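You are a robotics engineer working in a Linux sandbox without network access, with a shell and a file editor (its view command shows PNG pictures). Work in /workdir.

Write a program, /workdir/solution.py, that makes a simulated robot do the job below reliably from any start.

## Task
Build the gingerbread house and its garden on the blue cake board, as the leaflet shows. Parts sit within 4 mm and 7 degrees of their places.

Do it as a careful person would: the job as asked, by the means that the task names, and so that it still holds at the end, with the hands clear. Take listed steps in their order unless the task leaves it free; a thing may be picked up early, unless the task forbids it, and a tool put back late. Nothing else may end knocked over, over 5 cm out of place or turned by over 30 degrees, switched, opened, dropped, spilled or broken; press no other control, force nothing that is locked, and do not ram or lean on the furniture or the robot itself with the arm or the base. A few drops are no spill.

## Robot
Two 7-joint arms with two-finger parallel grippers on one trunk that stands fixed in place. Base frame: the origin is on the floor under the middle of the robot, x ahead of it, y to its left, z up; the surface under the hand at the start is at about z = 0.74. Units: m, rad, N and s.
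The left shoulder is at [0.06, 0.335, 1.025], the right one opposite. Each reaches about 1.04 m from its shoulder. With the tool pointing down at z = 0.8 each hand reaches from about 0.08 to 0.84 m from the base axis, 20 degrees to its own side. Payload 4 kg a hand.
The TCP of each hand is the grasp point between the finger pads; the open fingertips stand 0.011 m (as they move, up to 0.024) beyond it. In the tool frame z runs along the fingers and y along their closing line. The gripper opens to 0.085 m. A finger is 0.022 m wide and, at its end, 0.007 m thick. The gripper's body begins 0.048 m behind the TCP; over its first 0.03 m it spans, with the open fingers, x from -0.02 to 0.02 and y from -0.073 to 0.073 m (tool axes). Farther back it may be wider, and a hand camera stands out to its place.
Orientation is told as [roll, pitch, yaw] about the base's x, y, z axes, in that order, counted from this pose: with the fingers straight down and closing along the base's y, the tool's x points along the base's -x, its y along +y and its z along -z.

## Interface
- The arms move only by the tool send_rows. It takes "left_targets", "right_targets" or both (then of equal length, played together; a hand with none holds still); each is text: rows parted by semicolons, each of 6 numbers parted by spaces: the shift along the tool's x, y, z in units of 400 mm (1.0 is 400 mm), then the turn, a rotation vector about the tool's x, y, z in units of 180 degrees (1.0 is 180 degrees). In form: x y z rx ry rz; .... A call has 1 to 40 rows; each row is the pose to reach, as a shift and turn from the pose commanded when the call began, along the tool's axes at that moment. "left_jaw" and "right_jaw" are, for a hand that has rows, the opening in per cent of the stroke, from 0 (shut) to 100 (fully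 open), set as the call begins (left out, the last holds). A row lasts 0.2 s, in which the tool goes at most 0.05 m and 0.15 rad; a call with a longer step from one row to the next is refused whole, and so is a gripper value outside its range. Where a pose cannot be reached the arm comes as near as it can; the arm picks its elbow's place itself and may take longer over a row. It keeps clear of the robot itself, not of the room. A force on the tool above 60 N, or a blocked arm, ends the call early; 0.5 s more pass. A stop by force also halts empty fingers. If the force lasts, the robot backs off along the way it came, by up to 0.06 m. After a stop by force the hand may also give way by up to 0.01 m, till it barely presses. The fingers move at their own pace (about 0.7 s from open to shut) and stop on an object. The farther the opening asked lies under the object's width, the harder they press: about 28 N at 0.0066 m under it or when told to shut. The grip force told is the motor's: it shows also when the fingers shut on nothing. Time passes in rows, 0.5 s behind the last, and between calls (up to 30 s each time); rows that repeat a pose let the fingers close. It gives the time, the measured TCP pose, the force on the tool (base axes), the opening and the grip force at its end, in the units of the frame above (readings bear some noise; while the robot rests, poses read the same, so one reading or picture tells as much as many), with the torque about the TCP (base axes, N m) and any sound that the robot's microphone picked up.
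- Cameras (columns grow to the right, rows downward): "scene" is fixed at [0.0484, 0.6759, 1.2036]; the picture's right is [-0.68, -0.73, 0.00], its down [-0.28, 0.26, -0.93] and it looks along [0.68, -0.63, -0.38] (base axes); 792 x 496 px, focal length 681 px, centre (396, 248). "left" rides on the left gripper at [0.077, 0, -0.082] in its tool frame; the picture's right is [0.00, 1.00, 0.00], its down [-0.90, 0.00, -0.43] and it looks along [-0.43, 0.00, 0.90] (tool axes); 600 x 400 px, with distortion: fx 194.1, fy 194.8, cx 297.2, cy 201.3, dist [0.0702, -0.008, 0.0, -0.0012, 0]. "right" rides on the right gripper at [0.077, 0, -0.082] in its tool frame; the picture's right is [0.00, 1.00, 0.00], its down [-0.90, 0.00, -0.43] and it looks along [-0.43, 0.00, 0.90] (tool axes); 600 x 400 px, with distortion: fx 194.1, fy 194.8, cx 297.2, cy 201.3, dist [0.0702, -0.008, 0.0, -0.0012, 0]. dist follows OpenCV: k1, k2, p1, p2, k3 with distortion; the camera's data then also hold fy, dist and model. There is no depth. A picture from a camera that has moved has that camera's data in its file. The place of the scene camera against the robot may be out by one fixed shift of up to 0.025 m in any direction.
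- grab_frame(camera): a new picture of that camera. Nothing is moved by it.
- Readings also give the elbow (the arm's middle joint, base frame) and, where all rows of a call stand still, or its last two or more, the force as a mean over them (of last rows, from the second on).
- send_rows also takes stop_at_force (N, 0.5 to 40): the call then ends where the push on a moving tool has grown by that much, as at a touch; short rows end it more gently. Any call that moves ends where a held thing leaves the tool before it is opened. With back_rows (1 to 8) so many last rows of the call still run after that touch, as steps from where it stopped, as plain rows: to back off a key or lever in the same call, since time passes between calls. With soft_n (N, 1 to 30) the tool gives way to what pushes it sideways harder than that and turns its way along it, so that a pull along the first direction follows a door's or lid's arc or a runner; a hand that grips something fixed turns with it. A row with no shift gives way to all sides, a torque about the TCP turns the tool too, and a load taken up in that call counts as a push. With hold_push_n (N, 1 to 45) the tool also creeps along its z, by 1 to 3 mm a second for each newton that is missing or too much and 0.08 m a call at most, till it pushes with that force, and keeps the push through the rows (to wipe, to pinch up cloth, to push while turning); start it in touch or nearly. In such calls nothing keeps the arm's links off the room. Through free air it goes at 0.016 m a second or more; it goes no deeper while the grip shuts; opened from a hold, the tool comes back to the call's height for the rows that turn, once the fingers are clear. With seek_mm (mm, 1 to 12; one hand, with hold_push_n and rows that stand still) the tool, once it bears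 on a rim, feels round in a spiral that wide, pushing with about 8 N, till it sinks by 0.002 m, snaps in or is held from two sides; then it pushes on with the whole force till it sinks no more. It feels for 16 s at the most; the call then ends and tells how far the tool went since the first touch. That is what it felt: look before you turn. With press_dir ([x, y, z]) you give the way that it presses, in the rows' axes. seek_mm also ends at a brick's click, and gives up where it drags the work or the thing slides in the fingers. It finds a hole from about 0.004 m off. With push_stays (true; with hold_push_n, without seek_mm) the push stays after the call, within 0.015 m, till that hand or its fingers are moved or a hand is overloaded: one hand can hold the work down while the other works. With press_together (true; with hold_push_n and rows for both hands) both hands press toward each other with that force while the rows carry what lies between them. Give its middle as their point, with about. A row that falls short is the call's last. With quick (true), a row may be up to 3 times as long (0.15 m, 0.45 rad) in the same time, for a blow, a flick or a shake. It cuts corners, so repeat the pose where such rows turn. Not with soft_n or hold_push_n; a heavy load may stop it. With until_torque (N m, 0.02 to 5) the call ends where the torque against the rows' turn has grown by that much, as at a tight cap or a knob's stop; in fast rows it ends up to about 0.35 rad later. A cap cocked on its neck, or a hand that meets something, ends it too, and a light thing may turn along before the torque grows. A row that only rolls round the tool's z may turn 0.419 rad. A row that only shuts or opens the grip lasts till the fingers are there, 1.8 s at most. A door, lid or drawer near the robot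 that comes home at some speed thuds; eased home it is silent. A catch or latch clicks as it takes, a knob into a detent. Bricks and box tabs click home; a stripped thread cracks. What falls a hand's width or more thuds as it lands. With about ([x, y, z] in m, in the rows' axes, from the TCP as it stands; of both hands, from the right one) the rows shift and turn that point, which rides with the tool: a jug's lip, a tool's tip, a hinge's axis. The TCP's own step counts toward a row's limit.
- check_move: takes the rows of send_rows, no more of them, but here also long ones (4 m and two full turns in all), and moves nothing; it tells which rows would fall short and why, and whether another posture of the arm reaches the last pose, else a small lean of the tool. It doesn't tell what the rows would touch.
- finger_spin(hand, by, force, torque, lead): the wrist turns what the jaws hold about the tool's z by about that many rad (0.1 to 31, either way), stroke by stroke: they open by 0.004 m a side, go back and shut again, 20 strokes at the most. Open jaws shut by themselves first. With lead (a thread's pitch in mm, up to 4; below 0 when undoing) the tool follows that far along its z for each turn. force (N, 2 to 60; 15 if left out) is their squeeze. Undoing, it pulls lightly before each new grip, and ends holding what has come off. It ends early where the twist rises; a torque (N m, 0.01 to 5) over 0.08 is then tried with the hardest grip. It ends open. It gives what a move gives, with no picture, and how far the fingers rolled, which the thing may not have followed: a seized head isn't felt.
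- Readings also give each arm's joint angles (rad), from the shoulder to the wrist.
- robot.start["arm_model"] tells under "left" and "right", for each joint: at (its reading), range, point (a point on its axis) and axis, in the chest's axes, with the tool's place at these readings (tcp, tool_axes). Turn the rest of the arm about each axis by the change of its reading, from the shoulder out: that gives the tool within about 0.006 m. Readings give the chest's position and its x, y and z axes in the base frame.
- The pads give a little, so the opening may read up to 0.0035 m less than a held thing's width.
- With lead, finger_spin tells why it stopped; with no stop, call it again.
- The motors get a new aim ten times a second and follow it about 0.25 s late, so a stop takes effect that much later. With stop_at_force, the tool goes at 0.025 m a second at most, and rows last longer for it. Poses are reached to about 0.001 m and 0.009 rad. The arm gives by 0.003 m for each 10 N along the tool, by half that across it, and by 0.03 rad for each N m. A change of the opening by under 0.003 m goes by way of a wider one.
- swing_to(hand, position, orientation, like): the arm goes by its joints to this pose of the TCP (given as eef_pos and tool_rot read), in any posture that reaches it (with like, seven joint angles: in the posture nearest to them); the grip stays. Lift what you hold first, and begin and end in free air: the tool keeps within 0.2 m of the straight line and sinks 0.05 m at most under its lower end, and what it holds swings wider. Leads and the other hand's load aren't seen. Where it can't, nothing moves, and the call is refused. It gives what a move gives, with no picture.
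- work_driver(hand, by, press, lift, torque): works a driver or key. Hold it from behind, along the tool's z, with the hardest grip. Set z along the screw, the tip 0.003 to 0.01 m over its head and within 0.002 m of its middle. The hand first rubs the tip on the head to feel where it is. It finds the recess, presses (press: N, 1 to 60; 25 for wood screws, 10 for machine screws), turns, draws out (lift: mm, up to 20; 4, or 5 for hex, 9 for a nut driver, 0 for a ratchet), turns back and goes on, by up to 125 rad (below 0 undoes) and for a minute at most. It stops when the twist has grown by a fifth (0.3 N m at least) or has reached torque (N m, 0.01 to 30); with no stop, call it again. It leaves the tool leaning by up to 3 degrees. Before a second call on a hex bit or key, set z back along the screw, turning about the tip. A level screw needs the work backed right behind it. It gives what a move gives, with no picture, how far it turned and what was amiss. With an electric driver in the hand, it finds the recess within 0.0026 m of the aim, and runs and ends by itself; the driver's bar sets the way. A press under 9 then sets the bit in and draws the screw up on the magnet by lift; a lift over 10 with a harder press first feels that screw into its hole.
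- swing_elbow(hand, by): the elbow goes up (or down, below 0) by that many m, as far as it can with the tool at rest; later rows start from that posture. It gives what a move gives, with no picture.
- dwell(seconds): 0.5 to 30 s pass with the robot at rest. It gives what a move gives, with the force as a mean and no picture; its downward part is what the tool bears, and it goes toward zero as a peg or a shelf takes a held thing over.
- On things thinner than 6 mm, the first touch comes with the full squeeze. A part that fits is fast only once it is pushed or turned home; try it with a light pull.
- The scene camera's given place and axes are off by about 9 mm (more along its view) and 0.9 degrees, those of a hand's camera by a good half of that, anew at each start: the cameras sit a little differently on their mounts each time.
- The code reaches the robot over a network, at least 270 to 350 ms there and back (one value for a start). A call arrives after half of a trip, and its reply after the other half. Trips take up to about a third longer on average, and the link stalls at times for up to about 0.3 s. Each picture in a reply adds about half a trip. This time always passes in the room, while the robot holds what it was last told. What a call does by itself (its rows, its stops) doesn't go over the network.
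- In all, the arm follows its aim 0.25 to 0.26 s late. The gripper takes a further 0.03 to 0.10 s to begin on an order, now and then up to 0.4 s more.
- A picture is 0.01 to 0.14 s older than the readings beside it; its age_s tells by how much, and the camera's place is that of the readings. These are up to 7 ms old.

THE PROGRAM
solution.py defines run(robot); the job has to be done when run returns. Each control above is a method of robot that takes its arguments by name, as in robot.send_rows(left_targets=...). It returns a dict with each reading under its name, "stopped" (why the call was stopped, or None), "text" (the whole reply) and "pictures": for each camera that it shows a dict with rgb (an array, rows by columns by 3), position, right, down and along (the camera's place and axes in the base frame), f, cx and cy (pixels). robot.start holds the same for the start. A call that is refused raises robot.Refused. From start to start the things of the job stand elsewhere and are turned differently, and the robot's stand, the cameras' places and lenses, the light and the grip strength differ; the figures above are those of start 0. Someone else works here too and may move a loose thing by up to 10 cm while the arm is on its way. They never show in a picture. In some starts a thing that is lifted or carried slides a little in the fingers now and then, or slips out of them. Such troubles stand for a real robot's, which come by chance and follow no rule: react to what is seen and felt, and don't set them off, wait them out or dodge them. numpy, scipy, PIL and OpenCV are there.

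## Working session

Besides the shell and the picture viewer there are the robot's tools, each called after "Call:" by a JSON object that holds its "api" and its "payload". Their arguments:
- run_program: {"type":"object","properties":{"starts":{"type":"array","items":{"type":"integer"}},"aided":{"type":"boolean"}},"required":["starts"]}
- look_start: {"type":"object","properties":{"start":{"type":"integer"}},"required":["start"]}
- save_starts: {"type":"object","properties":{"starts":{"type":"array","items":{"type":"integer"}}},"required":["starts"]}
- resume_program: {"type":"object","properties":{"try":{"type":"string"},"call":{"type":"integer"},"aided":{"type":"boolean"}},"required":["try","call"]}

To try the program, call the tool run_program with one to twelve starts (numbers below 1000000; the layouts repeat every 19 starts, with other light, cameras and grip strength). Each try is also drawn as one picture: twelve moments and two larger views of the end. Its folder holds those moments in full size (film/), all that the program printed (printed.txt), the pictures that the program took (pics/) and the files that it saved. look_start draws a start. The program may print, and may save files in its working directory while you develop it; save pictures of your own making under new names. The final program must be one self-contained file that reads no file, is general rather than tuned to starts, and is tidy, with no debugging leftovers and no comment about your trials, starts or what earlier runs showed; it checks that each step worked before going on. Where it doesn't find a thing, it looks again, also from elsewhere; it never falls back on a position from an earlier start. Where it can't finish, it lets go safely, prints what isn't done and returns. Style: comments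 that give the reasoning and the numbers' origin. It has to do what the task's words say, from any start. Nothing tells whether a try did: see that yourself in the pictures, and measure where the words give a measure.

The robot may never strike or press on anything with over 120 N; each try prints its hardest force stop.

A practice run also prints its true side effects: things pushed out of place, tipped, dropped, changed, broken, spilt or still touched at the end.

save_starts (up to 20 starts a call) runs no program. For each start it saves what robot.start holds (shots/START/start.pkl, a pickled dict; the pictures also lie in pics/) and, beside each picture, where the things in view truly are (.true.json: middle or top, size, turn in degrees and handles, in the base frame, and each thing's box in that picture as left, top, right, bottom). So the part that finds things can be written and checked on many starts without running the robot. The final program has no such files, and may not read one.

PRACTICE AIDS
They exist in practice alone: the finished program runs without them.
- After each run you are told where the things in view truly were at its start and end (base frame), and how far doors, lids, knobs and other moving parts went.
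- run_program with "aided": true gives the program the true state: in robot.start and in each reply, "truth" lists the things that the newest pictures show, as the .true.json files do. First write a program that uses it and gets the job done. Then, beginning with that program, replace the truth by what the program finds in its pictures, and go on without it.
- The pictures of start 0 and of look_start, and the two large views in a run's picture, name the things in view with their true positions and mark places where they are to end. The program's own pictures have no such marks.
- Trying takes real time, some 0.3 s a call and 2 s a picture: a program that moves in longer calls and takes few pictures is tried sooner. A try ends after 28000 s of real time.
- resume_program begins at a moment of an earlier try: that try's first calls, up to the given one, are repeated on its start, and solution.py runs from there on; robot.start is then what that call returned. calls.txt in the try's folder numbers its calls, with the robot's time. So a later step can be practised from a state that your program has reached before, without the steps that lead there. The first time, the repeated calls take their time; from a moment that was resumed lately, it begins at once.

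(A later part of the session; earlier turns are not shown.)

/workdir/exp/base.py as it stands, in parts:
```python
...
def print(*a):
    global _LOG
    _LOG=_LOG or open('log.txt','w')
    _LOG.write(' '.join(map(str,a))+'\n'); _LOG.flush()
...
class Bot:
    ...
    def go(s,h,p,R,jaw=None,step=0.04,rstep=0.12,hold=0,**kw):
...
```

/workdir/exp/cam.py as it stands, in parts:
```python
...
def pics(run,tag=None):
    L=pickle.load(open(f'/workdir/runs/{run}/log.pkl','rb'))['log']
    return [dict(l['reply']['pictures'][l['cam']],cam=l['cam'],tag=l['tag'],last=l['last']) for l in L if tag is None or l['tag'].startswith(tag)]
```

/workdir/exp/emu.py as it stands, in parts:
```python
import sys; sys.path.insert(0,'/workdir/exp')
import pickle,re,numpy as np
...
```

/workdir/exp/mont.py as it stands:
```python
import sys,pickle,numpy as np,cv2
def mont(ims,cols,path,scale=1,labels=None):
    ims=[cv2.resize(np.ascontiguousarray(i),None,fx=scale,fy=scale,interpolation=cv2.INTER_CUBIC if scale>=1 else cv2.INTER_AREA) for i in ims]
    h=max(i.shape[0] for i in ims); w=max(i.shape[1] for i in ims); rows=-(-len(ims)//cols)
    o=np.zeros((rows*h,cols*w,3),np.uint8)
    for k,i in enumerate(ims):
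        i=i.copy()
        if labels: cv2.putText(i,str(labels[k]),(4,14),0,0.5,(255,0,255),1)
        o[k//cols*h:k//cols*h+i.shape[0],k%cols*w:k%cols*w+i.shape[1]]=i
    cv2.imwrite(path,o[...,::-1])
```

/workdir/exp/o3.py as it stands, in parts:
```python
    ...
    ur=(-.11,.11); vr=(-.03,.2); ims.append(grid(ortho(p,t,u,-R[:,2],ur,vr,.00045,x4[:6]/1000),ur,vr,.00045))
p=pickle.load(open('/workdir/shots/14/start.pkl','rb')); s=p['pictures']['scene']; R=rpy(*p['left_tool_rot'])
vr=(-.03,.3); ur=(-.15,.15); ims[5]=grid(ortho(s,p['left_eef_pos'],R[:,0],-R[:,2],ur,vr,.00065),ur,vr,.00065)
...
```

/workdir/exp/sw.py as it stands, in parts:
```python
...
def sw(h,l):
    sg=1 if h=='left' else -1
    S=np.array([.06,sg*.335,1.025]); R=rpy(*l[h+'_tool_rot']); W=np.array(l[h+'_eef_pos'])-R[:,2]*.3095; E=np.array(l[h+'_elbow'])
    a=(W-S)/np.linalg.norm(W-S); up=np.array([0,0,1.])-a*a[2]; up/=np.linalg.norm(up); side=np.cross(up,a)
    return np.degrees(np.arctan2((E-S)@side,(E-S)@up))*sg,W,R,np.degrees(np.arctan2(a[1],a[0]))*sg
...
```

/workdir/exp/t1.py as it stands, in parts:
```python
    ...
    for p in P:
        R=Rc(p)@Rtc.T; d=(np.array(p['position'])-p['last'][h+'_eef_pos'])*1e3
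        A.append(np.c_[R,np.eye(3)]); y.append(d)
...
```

View /workdir/tmp/a.png

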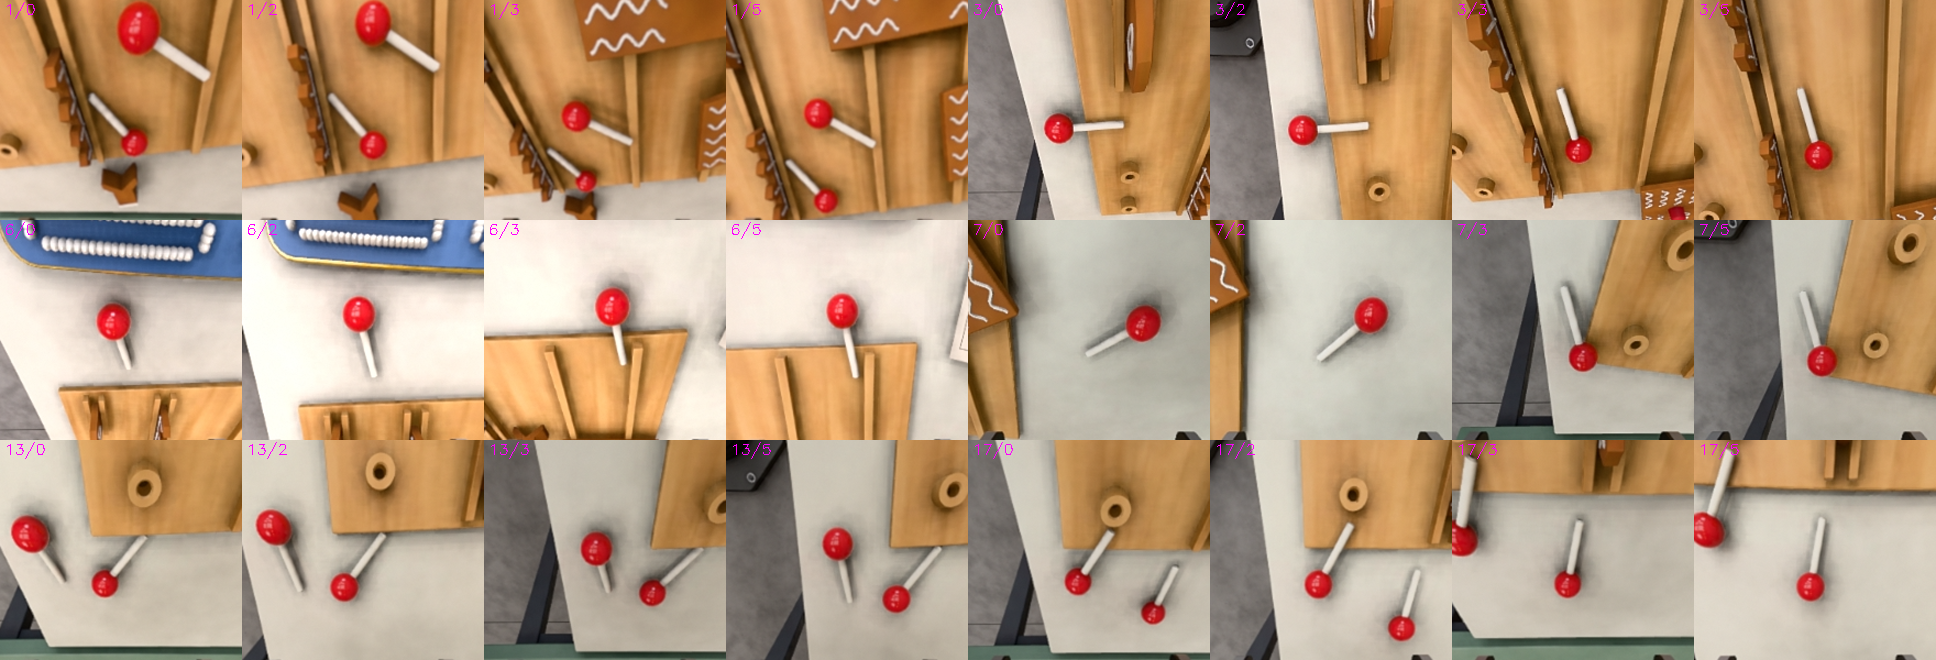

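View /workdir/tmp/b.png

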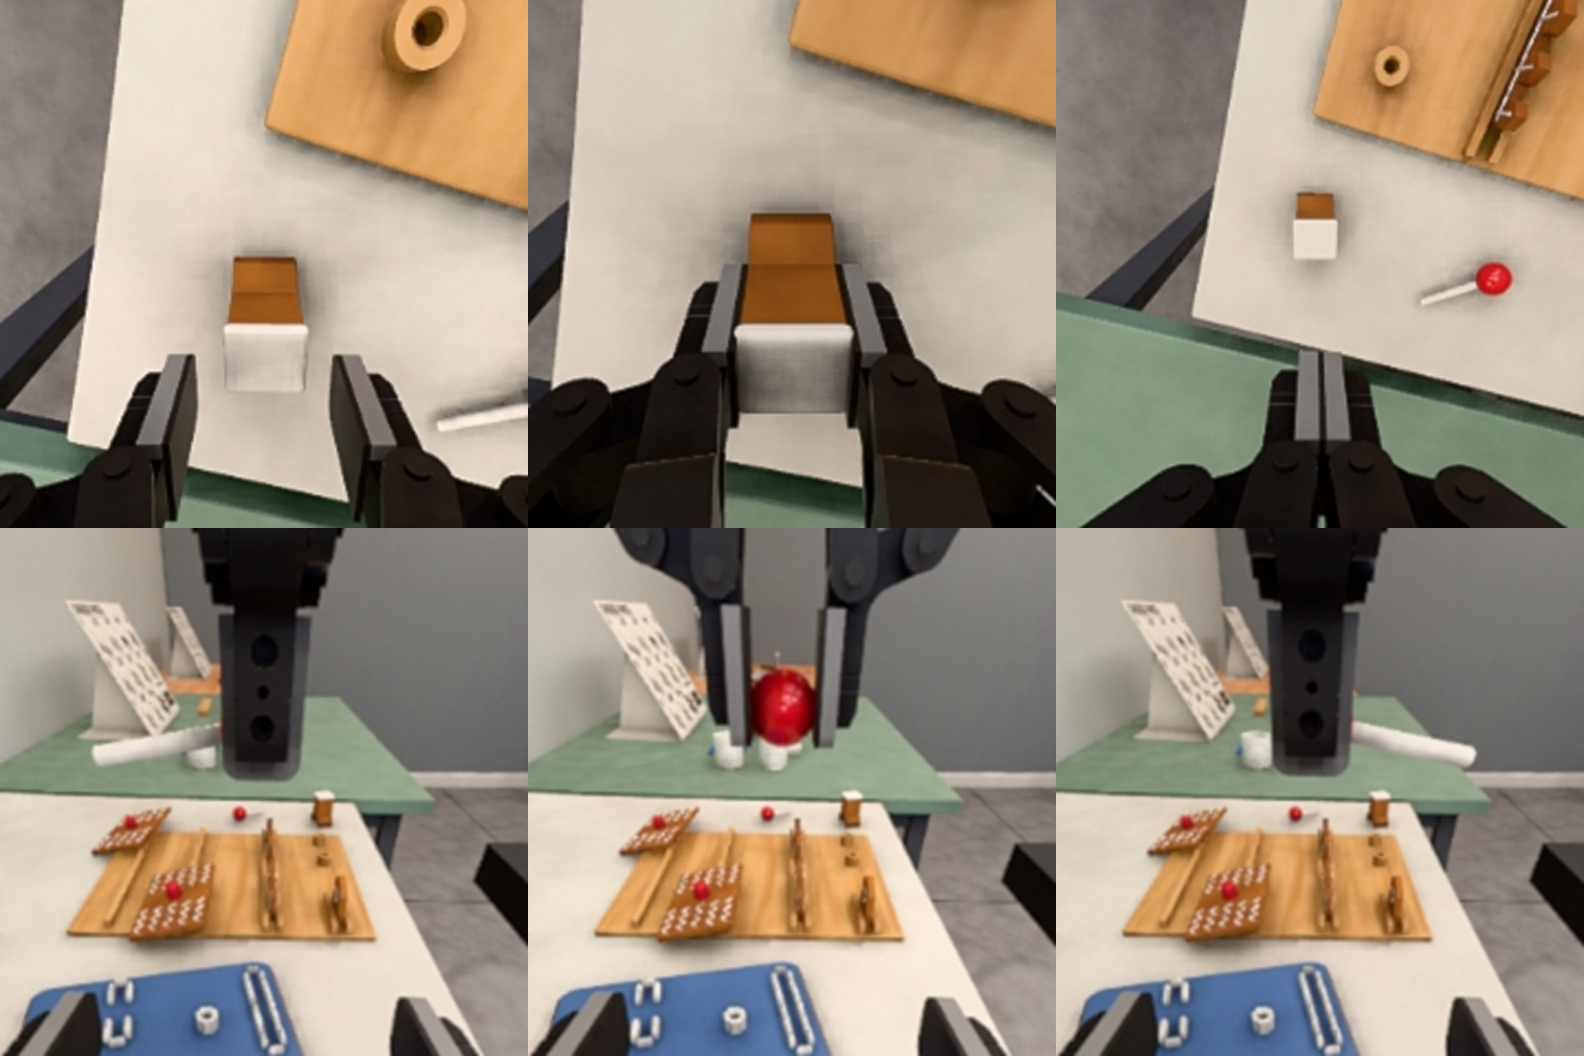

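```bash
mkdir -p /workdir/src && cd /workdir
cat > src/00_head.py <<'E'
"""Builds the gingerbread house and its garden on the blue cake board.

The program keeps a model of every thing on the table and fits these models to the hand cameras'
pictures. For each step of the leaflet it plans a grasp that serves both at the part and at its
place (or a handover where none does), measures the held part against the board with both
cameras, lowers it by touch, and looks whether it sits before and after letting go.

Lengths are in mm and poses are 4 x 4 matrices; only the class Arm speaks the robot's units.
"""
import itertools
from functools import cached_property, lru_cache

import cv2
import numpy as np
from numpy.linalg import inv, norm
from scipy.spatial.transform import Rotation

RANDOM = np.random.default_rng(0)
X, Y, Z = np.eye(3)


class Trouble(Exception):
    """A step did not work out; the message says what was seen or felt."""

E
cat > src/10_geometry.py <<'E'

# ------------------------------------------------------------------------------------ geometry

def unit(v):
    return v / np.maximum(norm(v, axis=-1, keepdims=True), 1e-9)


def dot(a, b):
    return np.einsum('...i,...i->...', a, b)


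def pose(axes=np.eye(3), place=(0, 0, 0)):
    """A pose, or a stack of poses where the axes or the places are stacked."""
    result = np.zeros(np.broadcast_shapes(np.shape(axes)[:-2], np.shape(place)[:-1]) + (4, 4))
    result[..., :3, :3], result[..., :3, 3], result[..., 3, 3] = axes, place, 1
    return result


def shift(by):
    return pose(place=by)


def turn(vector):
    """The pose that turns about the origin by a rotation vector."""
    return pose(Rotation.from_rotvec(vector).as_matrix())


def spin(degrees, axis=Z):
    return turn(np.multiply.outer(np.radians(degrees), axis))


def frame(z, x, place=(0, 0, 0)):
    """The pose with this z axis and its x axis as near to x as can be."""
    z = unit(np.asarray(z, float))
    y = unit(np.cross(z, x))
    return pose(np.stack(np.broadcast_arrays(np.cross(y, z), y, z), -1), place)


def carried(by, points):
    """Points (n, 3) moved by a pose, or by each pose of a stack."""
    return points @ np.swapaxes(by[..., :3, :3], -1, -2) + by[..., None, :3, 3]


def twist(step):
    """A pose as six numbers: its shift and its rotation vector."""
    return np.concatenate([step[..., :3, 3], Rotation.from_matrix(step[..., :3, :3]).as_rotvec()], -1)


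def untwist(numbers):
    return shift(numbers[..., :3]) @ turn(numbers[..., 3:])


def ramp(value, zero, one):
    """Rises evenly from 0 to 1 between the two values."""
    return np.clip((value - zero) / (one - zero), 0, 1)


def spread(low, high, step):
    """The middles of equal cells, about a step wide, from low to high."""
    count = max(1, round(abs(high - low) / step))
    return low + (high - low) * (np.arange(count) + .5) / count


def along(line, step):
    """Points about a step apart on a polyline: places, directions and the length each stands for."""
    line = np.asarray(line, float)
    rows = []
    for a, b in zip(line, line[1:]):
        parts = spread(0, 1, step / norm(b - a))
        rows += [(a + t * (b - a), unit(b - a), norm(b - a) / len(parts)) for t in parts]
    return [np.array(column) for column in zip(*rows)]


def arc(centre, radius, first=0, last=360, count=13):
    angles = np.radians(np.linspace(first, last, count))
    return [tuple(p) for p in centre + radius * np.c_[np.cos(angles), np.sin(angles)]]


def mirrored(half):
    """The whole of a symmetric line, from its right half."""
    return list(half) + [(-x, z) for x, z in half[::-1] if x]


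def directions(count):
    """Unit vectors spread evenly over the sphere (a golden-angle spiral)."""
    z, angle = spread(-1, 1, 2 / count), 2.399963 * np.arange(count)
    return np.c_[np.sqrt(1 - z * z) * np.cos(angle), np.sqrt(1 - z * z) * np.sin(angle), z]


def table_of(rows, *names):
    """Stacks groups of rows into named columns; a group gives an array or one value per column."""
    columns = [[np.broadcast_to(value, (len(group[0]),) + ((3,) if name.endswith('3') else ()))
                for name, value in zip(names, group)] for group in rows]
    return {name.rstrip('3'): np.concatenate([group[k] for group in columns])
            for k, name in enumerate(names)}

E
cat > src/20_shapes.py <<'E'

# -------------------------------------------------------------------------------------- shapes

# What a surface looks like. ICING is a thin bright line; PLAIN is never looked for.
BISCUIT, GREEN, RED, BLUE, WOOD, WHITE, ICING, PLAIN = range(8)
SHARP, ROUND, LINE = range(3)
NONE = np.zeros(3)


class Prism:
    """An outline (anticlockwise, in the two other axes) drawn out along an axis."""

    def __init__(self, outline, axis, low, high, face=PLAIN, side=None):
        self.outline, self.axis, self.ends = np.array(outline, float), axis, (low, high)
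        self.face, self.side = face, face if side is None else side
        self.box = np.array([self.lift(self.outline.min(0), low), self.lift(self.outline.max(0), high)])

    def lift(self, flat, level=0.):
        return np.insert(np.asarray(flat, float), self.axis, level, axis=-1)

    def flat_distance(self, flat):
        """Distance of points in the outline's plane from the outline, below 0 inside."""
        edge = np.roll(self.outline, -1, 0) - self.outline
        away = flat[..., None, :] - self.outline
        foot = np.clip(dot(away, edge) / dot(edge, edge), 0, 1)
        distance = norm(away - foot[..., None] * edge, axis=-1).min(-1)
        crosses = (away[..., 1] < 0) != (away[..., 1] < edge[:, 1])
        left = (edge[:, 0] * away[..., 1] - edge[:, 1] * away[..., 0]) * edge[:, 1] > 0
        return np.where((crosses & left).sum(-1) % 2, -distance, distance)

    def distance(self, grid):
        flat = np.stack(np.meshgrid(*[g for k, g in enumerate(grid) if k != self.axis], indexing='ij'), -1)
        across = np.expand_dims(self.flat_distance(flat), self.axis)
        level = np.ix_(*grid)[self.axis]
        beyond = np.maximum(self.ends[0] - level, level - self.ends[1])
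        return np.where((across > 0) & (beyond > 0), np.hypot(across, beyond), np.maximum(across, beyond))

    def rim(self, step):
        flat, tangent, length = along([*self.outline, self.outline[0]], step)
        return flat, self.lift(tangent), self.lift(tangent[:, ::-1] * (1, -1)), length

    def patches(self, step):
        low, high = self.outline.min(0), self.outline.max(0)
        grid = np.array(list(itertools.product(*[spread(a, b, step) for a, b in zip(low, high)])))
        inner = grid[self.flat_distance(grid) < 0]
        for level, sign in zip(self.ends, (-1, 1)):
            yield self.lift(inner, level), self.lift((0, 0), sign), np.prod(high - low) / len(grid), self.face
        flat, _, outward, length = self.rim(step)
        levels = spread(*self.ends, step)
        for level in levels:
            yield self.lift(flat, level), outward, length * np.ptp(self.ends) / len(levels), self.side

    def corners(self, step):
        flat = np.vstack([self.outline, self.rim(step)[0]])
        return np.vstack([self.lift(flat, level) for level in self.ends])

    def edges(self, step):
        flat, tangent, outward, _ = self.rim(step)
        for level, sign in zip(self.ends, (-1, 1)):
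            yield self.lift(flat, level), tangent, self.lift((0, 0), sign), outward, 0, SHARP, self.face, self.side
        after = unit(np.roll(self.outline, -1, 0) - self.outline)[:, ::-1] * (1, -1)
        before = np.roll(after, 1, 0)
        convex = before[:, 0] * after[:, 1] > before[:, 1] * after[:, 0]
        for level in spread(*self.ends, step):
            yield (self.lift(self.outline[convex], level), self.lift((0, 0), 1), self.lift(before[convex]),
                   self.lift(after[convex]), 0, SHARP, self.side, self.side)


def block(x, y, z, look=PLAIN):
    return Prism([(x[0], y[0]), (x[1], y[0]), (x[1], y[1]), (x[0], y[1])], 2, *z, look)


def peg(x, y, radius, z, look=PLAIN):
    return Prism(arc((x, y), radius)[:-1], 2, *z, look)


class Rod:
    """All within a radius of a line piece; with both ends alike it is a ball."""

    def __init__(self, a, b, radius, look=PLAIN):
        self.a, self.b, self.radius, self.face = np.array(a, float), np.array(b, float), radius, look
        self.way, self.length = unit(self.b - self.a), norm(self.b - self.a)
        self.box = np.array([np.minimum(a, b) - radius, np.maximum(a, b) + radius])

    def distance(self, grid):
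        away = np.stack(np.meshgrid(*grid, indexing='ij'), -1) - self.a
        return norm(away - np.clip(away @ self.way, 0, self.length)[..., None] * self.way, axis=-1) - self.radius

    def patches(self, step):
        count = max(12, round(4 * np.pi * (self.radius / step) ** 2))
        out = directions(count)
        centres = np.where((out @ self.way > 0)[:, None], self.b, self.a)
        yield centres + self.radius * out, out, 4 * np.pi * self.radius ** 2 / count, self.face
        if self.length:
            angles = spread(0, 360, min(60, np.degrees(step / self.radius)))
            out = (frame(self.way, self.way[::-1] + (1, 2, 3)) @ spin(angles))[:, :3, 0]
            for centre, _, length in zip(*along([self.a, self.b], step)):
                yield centre + self.radius * out, out, length * 2 * np.pi * self.radius / len(out), self.face

    def corners(self, step):
        return np.vstack([group[0] for group in self.patches(step)])

    def edges(self, step):
        """A round thing's outline lies a radius beside its axis, square to the line of sight."""
        ways = directions(round(2 * np.pi * self.radius / step) + 2)
        for end, outward in ((self.a, -self.way), (self.b, self.way)):
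            yield np.tile(end, (len(ways), 1)), ways, outward, NONE, self.radius, ROUND, self.face, self.face
        for side in (-1, 1) if self.length else ():
            yield along([self.a, self.b], step)[0], side * self.way, NONE, NONE, self.radius, ROUND, self.face, self.face


class Shape:
    """Solids and icing lines, with what is needed to see, avoid and grasp them."""

    FAR = 15        # distances from the surface are kept up to this

    def __init__(self, name, solids, icing=(), alike=(np.eye(4),), step=3, cell=1):
        self.name, self.solids, self.icing, self.alike = name, solids, icing, np.array(alike)
        self.step, self.cell = step, cell
        boxes = np.array([solid.box for solid in solids])
        self.box = np.array([boxes[:, 0].min(0), boxes[:, 1].max(0)])
        self.middle, self.radius = self.box.mean(0), norm(self.box[1] - self.box[0]) / 2
        self.keys = np.array(list(itertools.product(*self.box.T)))      # errors of a pose are told at these

    @cached_property
    def field(self):
        grid = [np.arange(low - self.FAR, high + self.FAR + self.cell, self.cell) for low, high in self.box.T]
        field = np.full([len(g) for g in grid], self.FAR, np.float16)
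        for solid in self.solids:
            near = tuple(slice(*np.searchsorted(g, (low - self.FAR, high + self.FAR)))
                         for g, (low, high) in zip(grid, solid.box.T))
            field[near] = np.minimum(field[near], solid.distance([g[n] for g, n in zip(grid, near)]))
        return field

    def distance(self, points):
        """Distance of points (in the shape's frame) from its surface, below 0 inside."""
        index = ((points - self.box[0] + self.FAR) / self.cell + .5).astype(int)
        return self.field.take(np.ravel_multi_index(np.moveaxis(index, -1, 0), self.field.shape, 'clip')).astype(float)

    def blocks(self, eye, points):
        """Which lines from the eye to the points pass through the shape."""
        rays = points - eye + 1e-9
        lengths = norm(rays, axis=1)
        near, far = (self.box[0] - eye) / rays, (self.box[1] - eye) / rays
        enter = np.maximum(np.minimum(near, far).max(1), 0)
        leave = np.minimum(np.maximum(near, far).min(1), 1 - 1.5 / lengths)
        counts = np.maximum(np.ceil((leave - enter) * lengths / (2 * self.cell)), 0).astype(int)
        ray = np.repeat(np.arange(len(points)), counts)
        share = (np.arange(len(ray)) - (np.cumsum(counts) - counts)[ray] + .5) / counts[ray]
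        tried = eye + rays[ray] * (enter[ray] + share * (leave - enter)[ray])[:, None]
        return np.bincount(ray[self.distance(tried) < -.6 * self.cell], minlength=len(points)) > 0

    def lines(self, step):
        """Icing on the first solid's faces: places, tangents, normals and lengths."""
        plate = self.solids[0]
        for line, sides in self.icing:
            flat, tangent, length = along(line, step)
            for sign in sides:
                yield plate.lift(flat, plate.ends[sign > 0] + sign * .5), plate.lift(tangent), sign * Y, length

    @cached_property
    def edges(self):
        rows = [group for solid in self.solids if solid.face != PLAIN for group in solid.edges(self.step)]
        rows += [(at, tangent, normal, NONE, 0, LINE, ICING, ICING) for at, tangent, normal, _ in self.lines(self.step)]
        return table_of(rows, 'at3', 'tangent3', 'first3', 'second3', 'radius', 'kind', 'look', 'other')

    @lru_cache(None)
    def patches(self, step):
        """Bits of the outer surface, with their normals, areas and looks."""
        rows = [group for solid in self.solids for group in solid.patches(step)]
        # Icing counts as 4 mm wide, twice what it is, since it tells the plates apart.
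        rows += [(at, normal, 4 * length, ICING) for at, _, normal, length in self.lines(step)]
        found = table_of(rows, 'at3', 'normal3', 'area', 'look')
        outer = self.distance(found['at'] + 1.5 * self.cell * found['normal']) > .3
        return {name: column[outer] for name, column in found.items()}

    @cached_property
    def skin(self):
        """Points on the surface, too close together for a 7 mm plate to pass between them."""
        return np.vstack([self.patches(6)['at']] + [s.corners(6) for s in self.solids if isinstance(s, Prism)])

    def apart(self, a, b):
        """How far two poses of the shape differ, at the worst point; poses that look alike count as one."""
        return norm(carried(a @ self.alike, self.keys) - carried(b, self.keys), axis=-1).max(-1).min()


# The kit, measured in calibrated close pictures. A plate is 7 mm thick along its y, its foot's
# middle is the origin and z is up. Slots are 9 mm wide.

def plate(name, half, icing=(), face=BISCUIT):
    lines = [(line, (-1, 1)) for line in icing]
    return Shape(name, [Prism(mirrored(half), 1, -3.5, 3.5, face, BISCUIT)], lines, spin([0, 180]))


def gable(name, doorway, icing):
    half = doorway + [(31.5, 2), (31.5, 28), (40.5, 28), (40.5, 2), (42.5, 0), (52, 0), (52, 29), (63, 43.8),
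                      (58.6, 48), (54.3, 43.7), (0, 98)]
    return plate(name, half, icing + [mirrored([(28.5, 60), (0, 88.5)])])


def picket(x):
    return [(x + 6.7, 20.5), (x + 6.7, 28), (x, 36), (x - 6.7, 28), (x - 6.7, 20.5)]


def zigzag(x, side):
    return [(x + 3 * (-1) ** k, side * (16 + 7 * k)) for k in range(7)]


WALL = plate('wall', [(60, 0), (60, 56), (48.5, 56), (46.5, 54), (46.5, 28), (37.5, 28), (37.5, 54), (35.5, 56)],
             [[(s * x, 15.5), (s * x, 37.5)] for s in (-1, 1) for x in (7, 17, 27)]
             + [[(s * 7, z), (s * 27, z)] for s in (-1, 1) for z in (15.5, 26.5, 37.5)])
DOOR = gable('door gable', [(0, 40), (8.5, 36), (12, 28), (12, 0), (29.5, 0)],
             [mirrored([(16.3, 1), (16.3, 28), (11.5, 39), (0, 43.5)]), arc((0, 62), 8.3)])
WINDOW = gable('window gable', [(29.5, 0)], [arc((0, 39.5), 14), [(-14, 39.5), (14, 39.5)], [(0, 25.5), (0, 53.5)]])
TIERS = [(28, 0), (28, 3), (17, 25), (23.5, 25), (12.5, 46), (18.5, 46)]
FORKED = plate('forked tree half', TIERS + [(10, 64), (6.5, 64), (4.5, 62), (4.5, 32)], face=GREEN)
POINTED = plate('pointed tree half', [(4.5, 32), (4.5, 2), (6.5, 0)] + TIERS + [(8.5, 67), (13, 67), (0, 94)], face=GREEN)
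FENCE = plate('fence', [(40, 0)] + picket(33.3)[1:] + picket(11.1),
              [[(-37, 13.7), (37, 13.7)]] + [[(x, 9.5), (x, 29)] for x in (-33.3, -11.1, 11.1, 33.3)])
GATE = plate('gate', [(20, 0), (20, 34), (11, 41.5), (0, 45)])
ROOF = Shape('roof panel', [Prism(mirrored([(37.5, -62), (37.5, 62)]), 1, -3.5, 3.5, BISCUIT),
                            Rod((0, 4.5, 0), (0, 12.5, 0), 8, RED)],
             [(zigzag(x, side), (1,)) for x in range(-30, 31, 15) for side in (-1, 1)], spin([0, 180], Y))
CHIMNEY = Shape('chimney', [Prism(mirrored([(0, 15), (15, 0), (21, 6), (11, 16), (11, 42)]), 1, -12, 12, BISCUIT),
                            block((-13, 13), (-13, 13), (42, 46), WHITE)], alike=spin([0, 180]))
LOLLIPOP = Shape('lollipop', [Rod((0, 0, 52), (0, 0, 52), 12, RED), Rod((0, 0, 3), (0, 0, 42), 3, WHITE)], step=2)
LOLLIPOP.keys = np.array([(0, 0, 0), (0, 0, 52.)])


def cake_board():
    """The board: origin in the middle of its top, x along its length, the fence on the side of -y."""
    outline = sum((arc((133 * i, 83 * j), 14, a, a + 90, 4)
                   for i, j, a in ((1, 1, 0), (-1, 1, 90), (-1, -1, 180), (1, -1, 270))), [])
    solids = [Prism(outline, 2, -12, 0, BLUE, PLAIN)]

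    def channel(x, y, way, spans, stop):
        """Two rows of icing beads 6.8 mm to either side of a plate's place, and a stop at each end."""
        middle, across = np.array((x, y, 3.3)), np.cross(Z, way)
        for side in (-1, 1):
            for span in spans:
                solids.append(Rod(*(middle + side * 6.8 * across + np.outer(span, way)), 2.8, WHITE))
            solids.append(Rod(*(middle + side * stop * way + np.outer((-3, 3), across)), 2.8, WHITE))

    channel(0, -80, X, [(-16, 16)], 23.3)
    for side in (-1, 1):
        channel(36 * side, 25, Y, [(-30, 30)], 63.3)
        channel(90 * side, -80, X, [(-36, 36)], 43.3)
        channel(108 * side, 30, X, [(-26.2, -12), (12, 26.2)], 31.3)
        solids.append(peg(80 * side, -35, 7.7, (0, 13.2), WHITE))
    return Shape('cake board', solids, step=6)


BOARD = cake_board()


@lru_cache(32)
def gripper(width):
    """The hand in the tool frame at this opening: a four-bar linkage with 57.5 mm links."""
    a = width / 2
    tip = fingertip(width)
    elbow = np.array([57 + 5 * a / 42.5, -65 - 24 * a / 42.5])
    links = [(8, -78), (31, -92), elbow + (3, -7), elbow + (8, 0), (a + 32, tip - 48), (a + 16, tip - 38),
             (a + 3, tip - 38), (a + 1, tip - 46)]
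    profiles = [([(a, tip - 38), (a + 7.5, tip - 38), (a + 7.5, tip), (a, tip)], 11),
                ([(a + 7.5, tip - 38), (a + 16, tip - 38), (a + 13, tip - 7), (a + 7.5, tip - 5)], 8), (links, 20)]
    solids = [Prism((np.array(outline) * (side, 1))[::side], 0, -half, half)
              for outline, half in profiles for side in (-1, 1)]
    solids += [block((-20, 20), (-36, 36), (-95, -52)), peg(0, 0, 40, (-150, -92)), peg(0, 0, 47, (-350, -150)),
               block((-58, -30), (-20, 20), (-120, -78)), block((35, 87), (-45, 45), (-162, -138)),
               Prism([(30, -130), (82, -124), (100, -90), (70, -80), (58, -106), (30, -112)], 1, -22, 22)]
    return Shape('hand', solids, cell=2)


def fingertip(width):
    """How far the fingers reach beyond the TCP: 11 mm when open, 24 mm when shut."""
    return np.sqrt(57.5 ** 2 - (width / 2 - 5.7) ** 2) - 33.1

E
cat > src/30_vision.py <<'E'

# -------------------------------------------------------------------------------------- vision

# The hand camera in the tool frame, as its pictures give it; the true mount is found at each start.
MOUNT = shift((76.8, 0, -81.4)) @ turn((-.3486, -.3486, 1.5413))
PIXEL = .6      # scatter of one edge point; thrice what is seen, since neighbours err alike


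def spreads(shifts, turns):
    """The covariance of a twist with these standard deviations (mm, rad)."""
    return np.diag(np.r_[np.broadcast_to(shifts, 3), np.broadcast_to(turns, 3)] ** 2.)


class Body:
    """A thing and its pose: in the base frame or, while an arm holds it, in that arm's tool frame."""

    def __init__(self, shape, at, doubt=spreads(5, .05)):
        self.shape, self.pose, self.doubt, self.arm = shape, at, doubt, None

    def place(self, view=None):
        """Its pose in the base frame, now or in a view."""
        if self.arm is None:
            return self.pose
        return (view.tools[self.arm] if view else self.arm.tool) @ self.pose


def looks_of(rgb):
    """How much each pixel has each look (0 to 255), by colour ratios that shade does not change."""
    r, g, b = np.moveaxis(rgb + 8, -1, 0)
    lit = ramp(np.maximum(r, np.maximum(g, b)), 35, 60)
    warm, rich = np.log(r / g), np.log(r / b)
    maps = np.zeros((PLAIN,) + r.shape, np.float32)
    maps[RED] = ramp(warm, 1., 1.3)
    brown = ramp(rich, .35, .6) * ramp(warm, .08, .2) * (1 - maps[RED])
    maps[BISCUIT] = brown * ramp(warm, .42, .56)
    maps[WOOD] = brown - maps[BISCUIT]
    maps[GREEN] = ramp(-warm, .1, .4) * ramp(np.log(g / b), .3, .6)
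    maps[BLUE] = ramp(-rich, .3, .55)
    maps[WHITE] = ramp(np.abs(rich), .55, .3) * ramp(b, 70, 110)
    maps[ICING] = ramp(cv2.morphologyEx(b, cv2.MORPH_TOPHAT, np.ones((9, 9))), 10, 45)
    return (maps * lit * 255).astype(np.uint8), lit


class View:
    """Where a hand camera stands and how both hands stand in its way; with a picture once it is taken."""

    def __init__(self, arm, tools, widths, picture=None):
        self.arm, self.tools = arm, tools
        self.hands = [(gripper(4 * round(widths[a] / 4)), tools[a]) for a in tools]
        self.wobble = Body(None, np.eye(4))
        if picture:
            self.rgb = picture['rgb']
            self.looks, self.lit = looks_of(self.rgb.astype(np.float32))

    @property
    def camera(self):
        return self.tools[self.arm] @ self.arm.mount.pose @ self.wobble.pose

    def pixels(self, points):
        """Pixels of points in the camera frame, and which of them are in the picture."""
        lens = self.arm.lens
        k1, k2, p1, p2, k3 = lens['dist']
        depth = np.maximum(points[..., 2], 1)
        x, y = points[..., 0] / depth, points[..., 1] / depth
        rr = np.minimum(x * x + y * y, 4)       # the lens formula folds back far outside the picture
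        grow = 1 + rr * (k1 + rr * (k2 + rr * k3))
        u = lens['f'] * (x * grow + 2 * p1 * x * y + p2 * (rr + 2 * x * x)) + lens['cx']
        v = lens['fy'] * (y * grow + 2 * p2 * x * y + p1 * (rr + 2 * y * y)) + lens['cy']
        rows, columns = lens['rgb'].shape[:2]
        return np.stack([u, v], -1), (depth > 20) & (u > 3) & (u < columns - 4) & (v > 3) & (v < rows - 4)

    def hidden(self, points, bodies):
        """Which points (base frame) lie behind a hand or one of the bodies."""
        eye = self.camera[:3, 3]
        result = np.zeros(len(points), bool)
        for shape, at in self.hands + [(body.shape, body.place(self)) for body in bodies]:
            back = inv(at)
            result[~result] = shape.blocks(carried(back, eye[None])[0], carried(back, points[~result]))
        return result

    def outline(self, body, bodies, every=1):
        """The body's edge points that show in this view, in its frame: places, outward ways, looks."""
        edges = {name: column[::every] for name, column in body.shape.edges.items()}
        at = body.place(self)
        into = inv(self.camera) @ at
        sight = unit(inv(into)[:3, 3] - edges['at'])
        outward = np.cross(edges['tangent'], sight)
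        steep = norm(outward, axis=1) > .25     # an edge seen end on has no clear sides
        outward = unit(outward)
        first, second = dot(edges['first'], sight), dot(edges['second'], sight)
        sharp, line = edges['kind'] == SHARP, edges['kind'] == LINE
        # A sharp edge shows where one of its faces turns away, or where the two differ in look.
        border = (first > .1) & (edges['look'] != edges['other'])
        shows = np.where(sharp, border | (first * second < 0), np.where(line, first > .3, dot(outward, edges['first']) >= 0))
        look = np.where(sharp & ~border & (first < .1), edges['other'], edges['look'])
        toward = np.where((first > 0)[:, None], edges['second'], edges['first'])
        outward[sharp & (dot(outward, toward) < 0)] *= -1
        # The line of sight touches a ball or a rod a little nearer than its middle.
        lean = (edges['radius'] / norm(inv(into)[:3, 3] - edges['at'], axis=1))[:, None]
        points = edges['at'] + edges['radius'][:, None] * (outward * np.sqrt(np.maximum(1 - lean ** 2, 0)) + sight * lean)
        keep = np.flatnonzero(shows & steep & (look != PLAIN) & self.pixels(carried(into, points))[1])
        # A point just outside the edge must be in plain view too, or the edge cannot be told.
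        beside = points[keep] + np.where(line[keep], 0, 1.2)[:, None] * outward[keep]
        keep = keep[~self.hidden(carried(at, beside), bodies)]
        return points[keep], outward[keep], look[keep]

    def slopes(self, body, points, outward):
        """Pixels of edge points, their run per mm outward, and the edges' answers to twists of body and camera."""
        into = inv(self.camera) @ body.place(self)
        seen, seen_outward = carried(into, points), outward @ into[:3, :3].T
        pixels = self.pixels(seen)[0]
        run = (self.pixels(seen + .1 * seen_outward)[0] - pixels) / .1
        scale = norm(run, axis=1, keepdims=True)
        return (pixels, run / scale, scale * np.c_[outward, np.cross(points, outward)],
                -scale * np.c_[seen_outward, np.cross(seen, seen_outward)])

    def offsets(self, pixels, ways, look, reach):
        """How many pixels along its way the picture has each edge, and how clear that edge is (0 to 1)."""
        steps = np.arange(-reach - 2.5, reach + 2.6, .5)
        u, v = np.moveaxis(pixels[:, None] + steps[:, None] * ways[:, None], -1, 0).astype(np.float32)
        rows = len(self.rgb)
        colour = cv2.remap(self.rgb.astype(np.float32), u, v, cv2.INTER_LINEAR, borderMode=cv2.BORDER_REPLICATE)
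        line = (look == ICING)[:, None]
        sheet = (np.where(line, BISCUIT, look[:, None]) * rows + np.clip(v, 0, rows - 1)).astype(np.float32)
        alike = cv2.remap(np.vstack(self.looks), u, sheet, cv2.INTER_LINEAR) / 255

        def near(values, by):
            return values[:, 4 + by:len(steps) - 4 + by]

        blue = colour[..., 2]
        ridge = near(blue, 0) - (near(blue, -4) + near(blue, 4)) / 2
        strength = np.where(line, ridge, norm(near(colour, 2) - near(colour, -2), axis=-1))
        # White on the white table shows only by being brighter than its shadow.
        brighter = (look == WHITE)[:, None] * ramp(near(blue, -3) - near(blue, 3), 5, 30)
        inner, outer = np.maximum(near(alike, -3), near(alike, -4)), np.minimum(near(alike, 3), near(alike, 4))
        fits = np.where(line, np.maximum(near(alike, -4), near(alike, 4)), inner * np.maximum(1 - outer / np.maximum(inner, .01), brighter))
        before, here, after = strength[:, :-2], strength[:, 1:-1], strength[:, 2:]
        clear = fits[:, 1:-1] * ramp(here, 8, 40) * (here >= before) & (here > after) if False else \
            fits[:, 1:-1] * ramp(here, 8, 40) * ((here >= before) & (here > after))
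        best = np.arange(len(pixels)), np.argmax(clear * np.exp(-(steps[5:-5] / reach) ** 2), axis=1)
        bend = np.minimum(before[best] - 2 * here[best] + after[best], -1e-6)
        return steps[5:-5][best[1]] + .25 * np.clip((before[best] - after[best]) / bend, -2, 2), clear[best]


WOBBLE = spreads(.3, .0015)     # what calibration leaves of a camera's error, anew in each view


def fit(views, movers, bodies, reaches=(6, 4, 3, 2, 2), mounts=()):
    """Moves the movers (and mounts) till their edges lie on those in the pictures.

    Each one's pose and doubt count as what is known beforehand, and are replaced by the result.
    The bodies are all that may stand in the way. Returns for each mover how many of its edge
    points should show and what share of these was found within a pixel.
    """
    unknown = [*movers, *mounts, *(view.wobble for view in views)]
    known = [(u.pose, inv(u.doubt)) for u in (*movers, *mounts)] + [(np.eye(4), inv(WOBBLE))] * len(views)
    columns = {u: np.arange(6 * k, 6 * k + 6) for k, u in enumerate(unknown)}
    bodies = list({*bodies, *movers})
    outlines = {}
    for count, reach in enumerate(reaches):
        blocks, tally = [], {mover: np.zeros(2) for mover in movers}
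        for view, mover in itertools.product(views, movers):
            if count % 2 == 0:
                outlines[view, mover] = view.outline(mover, bodies)
            points, outward, look = outlines[view, mover]
            if len(points):
                pixels, ways, by_body, by_camera = view.slopes(mover, points, outward)
                offset, clear = view.offsets(pixels, ways, look, reach)
                moving = [mover, view.wobble] + [view.arm.mount] * (view.arm.mount in mounts)
                blocks.append((np.concatenate([columns[u] for u in moving]),
                               np.hstack([by_body, by_camera, by_camera][:len(moving)]), offset, clear))
                tally[mover] += len(points), np.sum((clear > .3) & (np.abs(offset) < 1))
        step = np.zeros(6 * len(unknown))
        for tolerance in reach * np.array([1, .5, .3, .2, .2]):
            weight, pull = np.zeros((len(step), len(step))), np.zeros(len(step))
            for u, (before, sure) in zip(unknown, known):
                weight[np.ix_(columns[u], columns[u])] = sure
                pull[columns[u]] = sure @ twist(inv(u.pose) @ before)
            for index, slopes, offset, clear in blocks:
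                trust = clear / PIXEL ** 2 / (1 + ((offset - slopes @ step[index]) / tolerance / 2) ** 2) ** 2
                weight[np.ix_(index, index)] += slopes.T @ (slopes * trust[:, None])
                pull[index] += slopes.T @ (offset * trust)
            step = np.linalg.solve(weight, pull)
        for u in unknown:
            u.pose = u.pose @ untwist(step[columns[u]])
    doubt = inv(weight)
    for u in unknown:
        u.doubt = doubt[np.ix_(columns[u], columns[u])]
    return [(shown, found / max(shown, 1)) for shown, found in tally.values()]


def blur_of(shape, doubt):
    """The standard deviation of the shape's worst known key point."""
    slopes = np.concatenate([np.broadcast_to(np.eye(3), (len(shape.keys), 3, 3)),
                             np.cross(shape.keys[:, None], np.eye(3))], -1)
    return np.sqrt(np.einsum('kij,jl,kil->k', slopes, doubt, slopes).max())

E
python3 - <<'E'
import re
p='/workdir/src/30_vision.py'; s=open(p).read()
s=s.replace("""        clear = fits[:, 1:-1] * ramp(here, 8, 40) * (here >= before) & (here > after) if False else \\
            fits[:, 1:-1] * ramp(here, 8, 40) * ((here >= before) & (here > after))""","""        clear = fits[:, 1:-1] * ramp(here, 8, 40) * ((here >= before) & (here > after))""")
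open(p,'w').write(s)
E
cat > exp/dev.py <<'E'
"""offline helpers: loads src/*.py into this namespace"""
import glob,pickle,sys,time,os
for f in sorted(glob.glob('/workdir/src/*.py')): exec(compile(open(f).read(),f,'exec'))
sys.path.insert(0,'/workdir/exp')
from mont import mont
np.set_printoptions(suppress=True,linewidth=200,precision=2)
class FakeArm:
    def __init__(s,name,lens): s.name=name; s.lens=lens; s.mount=Body(None,MOUNT,spreads((6,6,9),.012)); s.side=1 if name=='left' else -1
def tool_of(l,h): return pose(Rotation.from_euler('xyz',l[h+'_tool_rot']).as_matrix()@np.diag([-1,1,-1]),np.array(l[h+'_eef_pos'])*1000)
def load(run,usecam=False):
    L=pickle.load(open(f'/workdir/runs/{run}/log.pkl','rb'))
    A={h:FakeArm(h,L['start']['pictures'][h]) for h in('left','right')}
    V=[]
    for l in L['log']:
        if l['cam']=='scene': continue
        p=l['reply']['pictures'][l['cam']]; tools={A[h]:tool_of(l['last'],h) for h in A}
        c=pose(np.array([p['right'],p['down'],p['along']]).T,np.array(p['position'])*1000)@inv(MOUNT)
        if usecam: tools[A[l['cam']]]=c
        v=View(A[l['cam']],tools,{A[h]:l['last'][h+'_width']*1000 for h in A},p); v.tag=l['tag']; v.given=c; V.append(v)
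    return A,V,L['start']['truth']
def draw(v,movers,bodies=(),scale=3,crop=True,reach=2,pad=15):
    im=cv2.resize(v.rgb,None,fx=scale,fy=scale,interpolation=cv2.INTER_CUBIC); allp=[]
    for b in movers:
        P,O,K=v.outline(b,list({*bodies,*movers}))
        if not len(P): continue
        px,w,_,_=v.slopes(b,P,O); off,cl=v.offsets(px,w,K,reach); allp.append(px)
        for p,o,c,wi in zip(px,off,cl,w):
            q=tuple(np.round((p+.5)*scale-.5).astype(int).tolist())
            cv2.circle(im,q,1,(0,255,0) if c>.3 and abs(o)<1 else (0,255,255) if c>.3 else (255,0,255),-1)
    if crop and allp:
        a=np.vstack(allp); lo=np.maximum(a.min(0)-pad,0).astype(int)*scale; hi=(a.max(0)+pad).astype(int)*scale; im=im[lo[1]:hi[1],lo[0]:hi[0]]
    return im
def fitto(im,w,h):
    s=min(w/im.shape[1],h/im.shape[0]); return cv2.resize(im,None,fx=s,fy=s,interpolation=cv2.INTER_AREA if s<1 else cv2.INTER_CUBIC)
def ortho(v,at,ur,vr,res,step=10):
    U,W=np.meshgrid(np.arange(*ur,res),np.arange(vr[1],vr[0],-res))
    uv=v.pixels(carried(inv(v.camera)@at,np.stack([U,W,0*U],-1)))[0].astype(np.float32)
    im=cv2.remap(v.rgb,uv[...,0],uv[...,1],cv2.INTER_CUBIC)
    for a in range(-(-ur[0]//step)*step,ur[1],step):
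        x=round((a-ur[0])/res)
        if a%(2*step)==0: cv2.putText(im,str(a),(x-10,10),0,.35,(0,0,255),1)
        for b in range(-(-vr[0]//step)*step,vr[1],step):
            y=round((vr[1]-b)/res); cv2.circle(im,(x,y),1,(255,0,255) if (a%50 or b%50) else (0,255,0),-1)
    for b in range(-(-vr[0]//(2*step))*2*step,vr[1],2*step): cv2.putText(im,str(b),(0,round((vr[1]-b)/res)+4),0,.35,(0,0,255),1)
    return im
def tpose(t): return shift(np.array(t['centre'])*1000)@spin(t['yaw'])
E
cat > exp/c1.py <<'E'
from dev import *
out={}
for run in sys.argv[1:]:
  for usecam in (False,True):
    A,V,T=load(run,usecam); V=[v for v in V if v.tag in('survey','board')]
    b=Body(BOARD,tpose(T[0])@untwist(np.array([5,-4,0,0,0,.03])),spreads((20,20,3),(.003,.003,.1)))
    t=time.time(); r=fit(V,[b],[],(12,8,6,4,3,2,2,2),[a.mount for a in A.values()])
    print(run,usecam,np.array(r),'%.1fs'%(time.time()-t),twist(inv(tpose(T[0]))@b.pose)*[1,1,1,1e3,1e3,1e3],[twist(inv(MOUNT)@a.mount.pose)*[1,1,1,1e3,1e3,1e3] for a in A.values()],'wob',np.std([twist(v.wobble.pose) for v in V],0)*[1,1,1,1e3,1e3,1e3])
  print([np.mean([(v.given-tool_of(l['last'],h))[:3,3] for v,l in zip(load(run)[1],pickle.load(open(f'/workdir/runs/{run}/log.pkl','rb'))['log']) if v.arm.name==h],0) for h in A])
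mont([fitto(draw(v,[b]),800,520) for v in (V[0],V[7],V[10],V[-2])],2,'/workdir/tmp/a.png')
E
cd exp && python3 c1.py 007_start1 007_start2 007_start6
```

```text
007_start1 False [[374.     0.03]] 2.4s [ 3.34 -5.87 -0.23 -0.19 -0.28 31.74] [array([ 0.,  0.,  0., -0., -0.,  0.]), array([-0.14,  0.23, -2.  , -4.  , -3.53, -1.61])] wob [0.   0.   0.   0.01 0.01 0.01]
007_start1 True [[374.     0.03]] 1.4s [ 5.73 -8.31 -0.27  0.52  0.38 24.27] [array([ 0.,  0.,  0., -0., -0., -0.]), array([-0.4 ,  0.45, -2.17,  4.25,  8.08,  3.91])] wob [0.   0.   0.   0.01 0.03 0.01]
[array([-0.16,  0.09, -0.61]), array([0.14, 0.22, 0.71])]
007_start2 False [[6871.      0.84]] 1.1s [ 0.77 -0.51  1.32  0.99 -0.96  0.96] [array([ 3.97,  2.58,  9.11, -3.97, -8.55, -8.25]), array([ 0.52,  0.34, -3.03, -1.3 ,  1.86,  6.72])] wob [0.12 0.17 0.21 1.02 1.03 0.89]
007_start2 True [[7401.      0.82]] 1.1s [ 0.94 -0.45  1.74  0.54 -1.21  1.23] [array([  3.76,   3.07,   8.39,  -3.83,  -6.24, -11.5 ]), array([ 0.32,  0.54, -2.32,  0.43,  2.46,  2.59])] wob [0.16 0.15 0.14 0.72 0.71 0.56]
[array([-0.22, -0.07, -0.35]), array([0.06, 0.24, 0.89])]
007_start6 False [[9031.      0.83]] 1.2s [-0.5   0.59  0.45 -2.05 -0.05  7.09] [array([ 2.62,  0.01,  8.48,  0.21, -0.41, -8.97]), array([-3.02,  0.93,  3.23,  0.88,  6.06,  4.31])] wob [0.16 0.19 0.19 1.3  1.1  1.08]
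007_start6 True [[9061.      0.82]] 1.1s [-0.97  0.58  1.29 -0.53  1.52  5.56] [array([  2.95,   0.78,   7.59,   0.39,  -0.37, -10.53]), array([-2.75,  1.3 ,  3.15,  2.43,  3.79,  2.23])] wob [0.16 0.14 0.23 1.19 2.21 0.52]
[array([ 0.15, -0.24, -0.31]), array([-0.3 ,  0.19,  0.87])]
```

```bash
cd /workdir/exp && sed -i "s/    A,V,T=load(run,usecam); V=/    A,V,T=load(run,usecam); T=[t for t in T if 'board' in t['name']]; V=/" c1.py && python3 c1.py 007_start1 007_start3 007_start7 007_start13 007_start16 007_start17
```

```text
007_start1 False [[374.     0.03]] 1.5s [ 3.34 -5.87 -0.23 -0.19 -0.28 31.74] [array([ 0.,  0.,  0., -0., -0.,  0.]), array([-0.14,  0.23, -2.  , -4.  , -3.53, -1.61])] wob [0.   0.   0.   0.01 0.01 0.01]
007_start1 True [[374.     0.03]] 0.8s [ 5.73 -8.31 -0.27  0.52  0.38 24.27] [array([ 0.,  0.,  0., -0., -0., -0.]), array([-0.4 ,  0.45, -2.17,  4.25,  8.08,  3.91])] wob [0.   0.   0.   0.01 0.03 0.01]
[array([-0.16,  0.09, -0.61]), array([0.14, 0.22, 0.71])]
007_start3 False [[9226.      0.75]] 1.1s [  0.56  -0.03 -15.57  -1.49  -0.35  -0.52] [array([  0.06, -11.34,  10.61,  -3.08,  -1.01,   2.18]), array([  0.35, -10.03,  14.69,   2.05,  -3.13,   4.2 ])] wob [0.23 0.42 0.54 1.88 1.2  1.07]
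007_start3 True [[9236.      0.76]] 1.3s [  0.49   0.05 -16.35  -0.63   0.03  -1.51] [array([ -0.02, -11.24,  10.94,  -2.08,  -0.13,   1.  ]), array([  0.41, -10.95,  16.24,   2.57,  -3.63,   3.24])] wob [0.22 0.42 0.51 1.51 1.06 0.68]
[array([ 0.12,  0.45, -0.47]), array([ 0.  , -0.22,  1.01])]
007_start7 False [[8921.      0.81]] 1.5s [-0.05  0.11  1.29  0.48 -0.68 -4.95] [array([-0.06,  2.19, -0.14, -3.49,  0.37, -0.73]), array([-1.49,  6.25,  6.24, -0.21, -2.03,  1.83])] wob [0.11 0.11 0.16 0.76 0.8  0.9 ]
007_start7 True [[8919.      0.81]] 1.3s [ 0.05  0.31  1.52  0.55 -0.36 -5.57] [array([ 0.08,  2.57, -0.33, -3.01,  1.66, -2.64]), array([-1.35,  6.11,  6.76, -0.45, -1.45, -0.01])] wob [0.11 0.11 0.13 0.71 0.54 0.43]
[array([ 0.22, -0.35, -0.14]), array([-0.16,  0.08,  0.75])]
007_start13 False [[9087.      0.33]] 0.9s [ 1.92 -2.21  2.05 -2.43  3.88  8.43] [array([-3.26,  2.89, -6.26,  0.47,  7.96,  7.92]), array([-1.17, -0.02, -3.15, -3.61,  0.17, -3.28])] wob [0.41 0.35 0.53 3.61 4.23 1.86]
007_start13 True [[3178.      0.82]] 0.9s [-0.72 -0.01  1.44 -0.79  0.24 -7.5 ] [array([ 0.,  0.,  0., -0., -0.,  0.]), array([ 0.77, -1.03, -4.88, -1.84, -2.07,  3.38])] wob [0.06 0.1  0.13 0.53 0.26 0.19]
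[array([ 0.3 , -0.04, -0.3 ]), array([-0.22,  0.12,  0.87])]
007_start16 False [[6174.     0.9]] 1.4s [-0.38 -0.71  1.45  0.33  1.44 -6.05] [array([  1.18,   0.63,  -2.03,  -5.6 , -11.68,   7.87]), array([ 0., -0.,  0.,  0., -0.,  0.])] wob [0.05 0.12 0.15 0.71 0.67 1.03]
007_start16 True [[6172.     0.9]] 1.0s [-0.41  0.18  0.81  1.2   1.31 -5.1 ] [array([  0.94,   0.46,  -1.56,  -4.89, -11.52,   7.08]), array([ 0.,  0.,  0., -0., -0.,  0.])] wob [0.05 0.09 0.1  0.6  0.36 0.63]
[array([ 0.56,  0.14, -0.15]), array([-0.02, -0.03,  1.  ])]
007_start17 False [[6206.      0.49]] 0.9s [-0.83 -0.34 -0.06 -0.12 -0.38 -6.5 ] [array([  1.7 ,  -1.81, -10.42, -16.93,  -9.17,   5.66]), array([-1.54,  0.83, -0.79, -3.07,  0.27, 10.79])] wob [0.37 0.17 0.31 1.79 3.77 2.36]
007_start17 True [[3108.      0.47]] 0.8s [-0.42  0.65  1.39 -1.49 -6.52 -1.41] [array([ 0., -0.,  0., -0., -0.,  0.]), array([-1.35,  0.36, -0.96, -3.97,  0.43,  6.52])] wob [0.07 0.09 0.12 0.91 0.66 0.95]
[array([ 0.16, -0.19, -0.43]), array([-0.28,  0.23,  0.71])]
```

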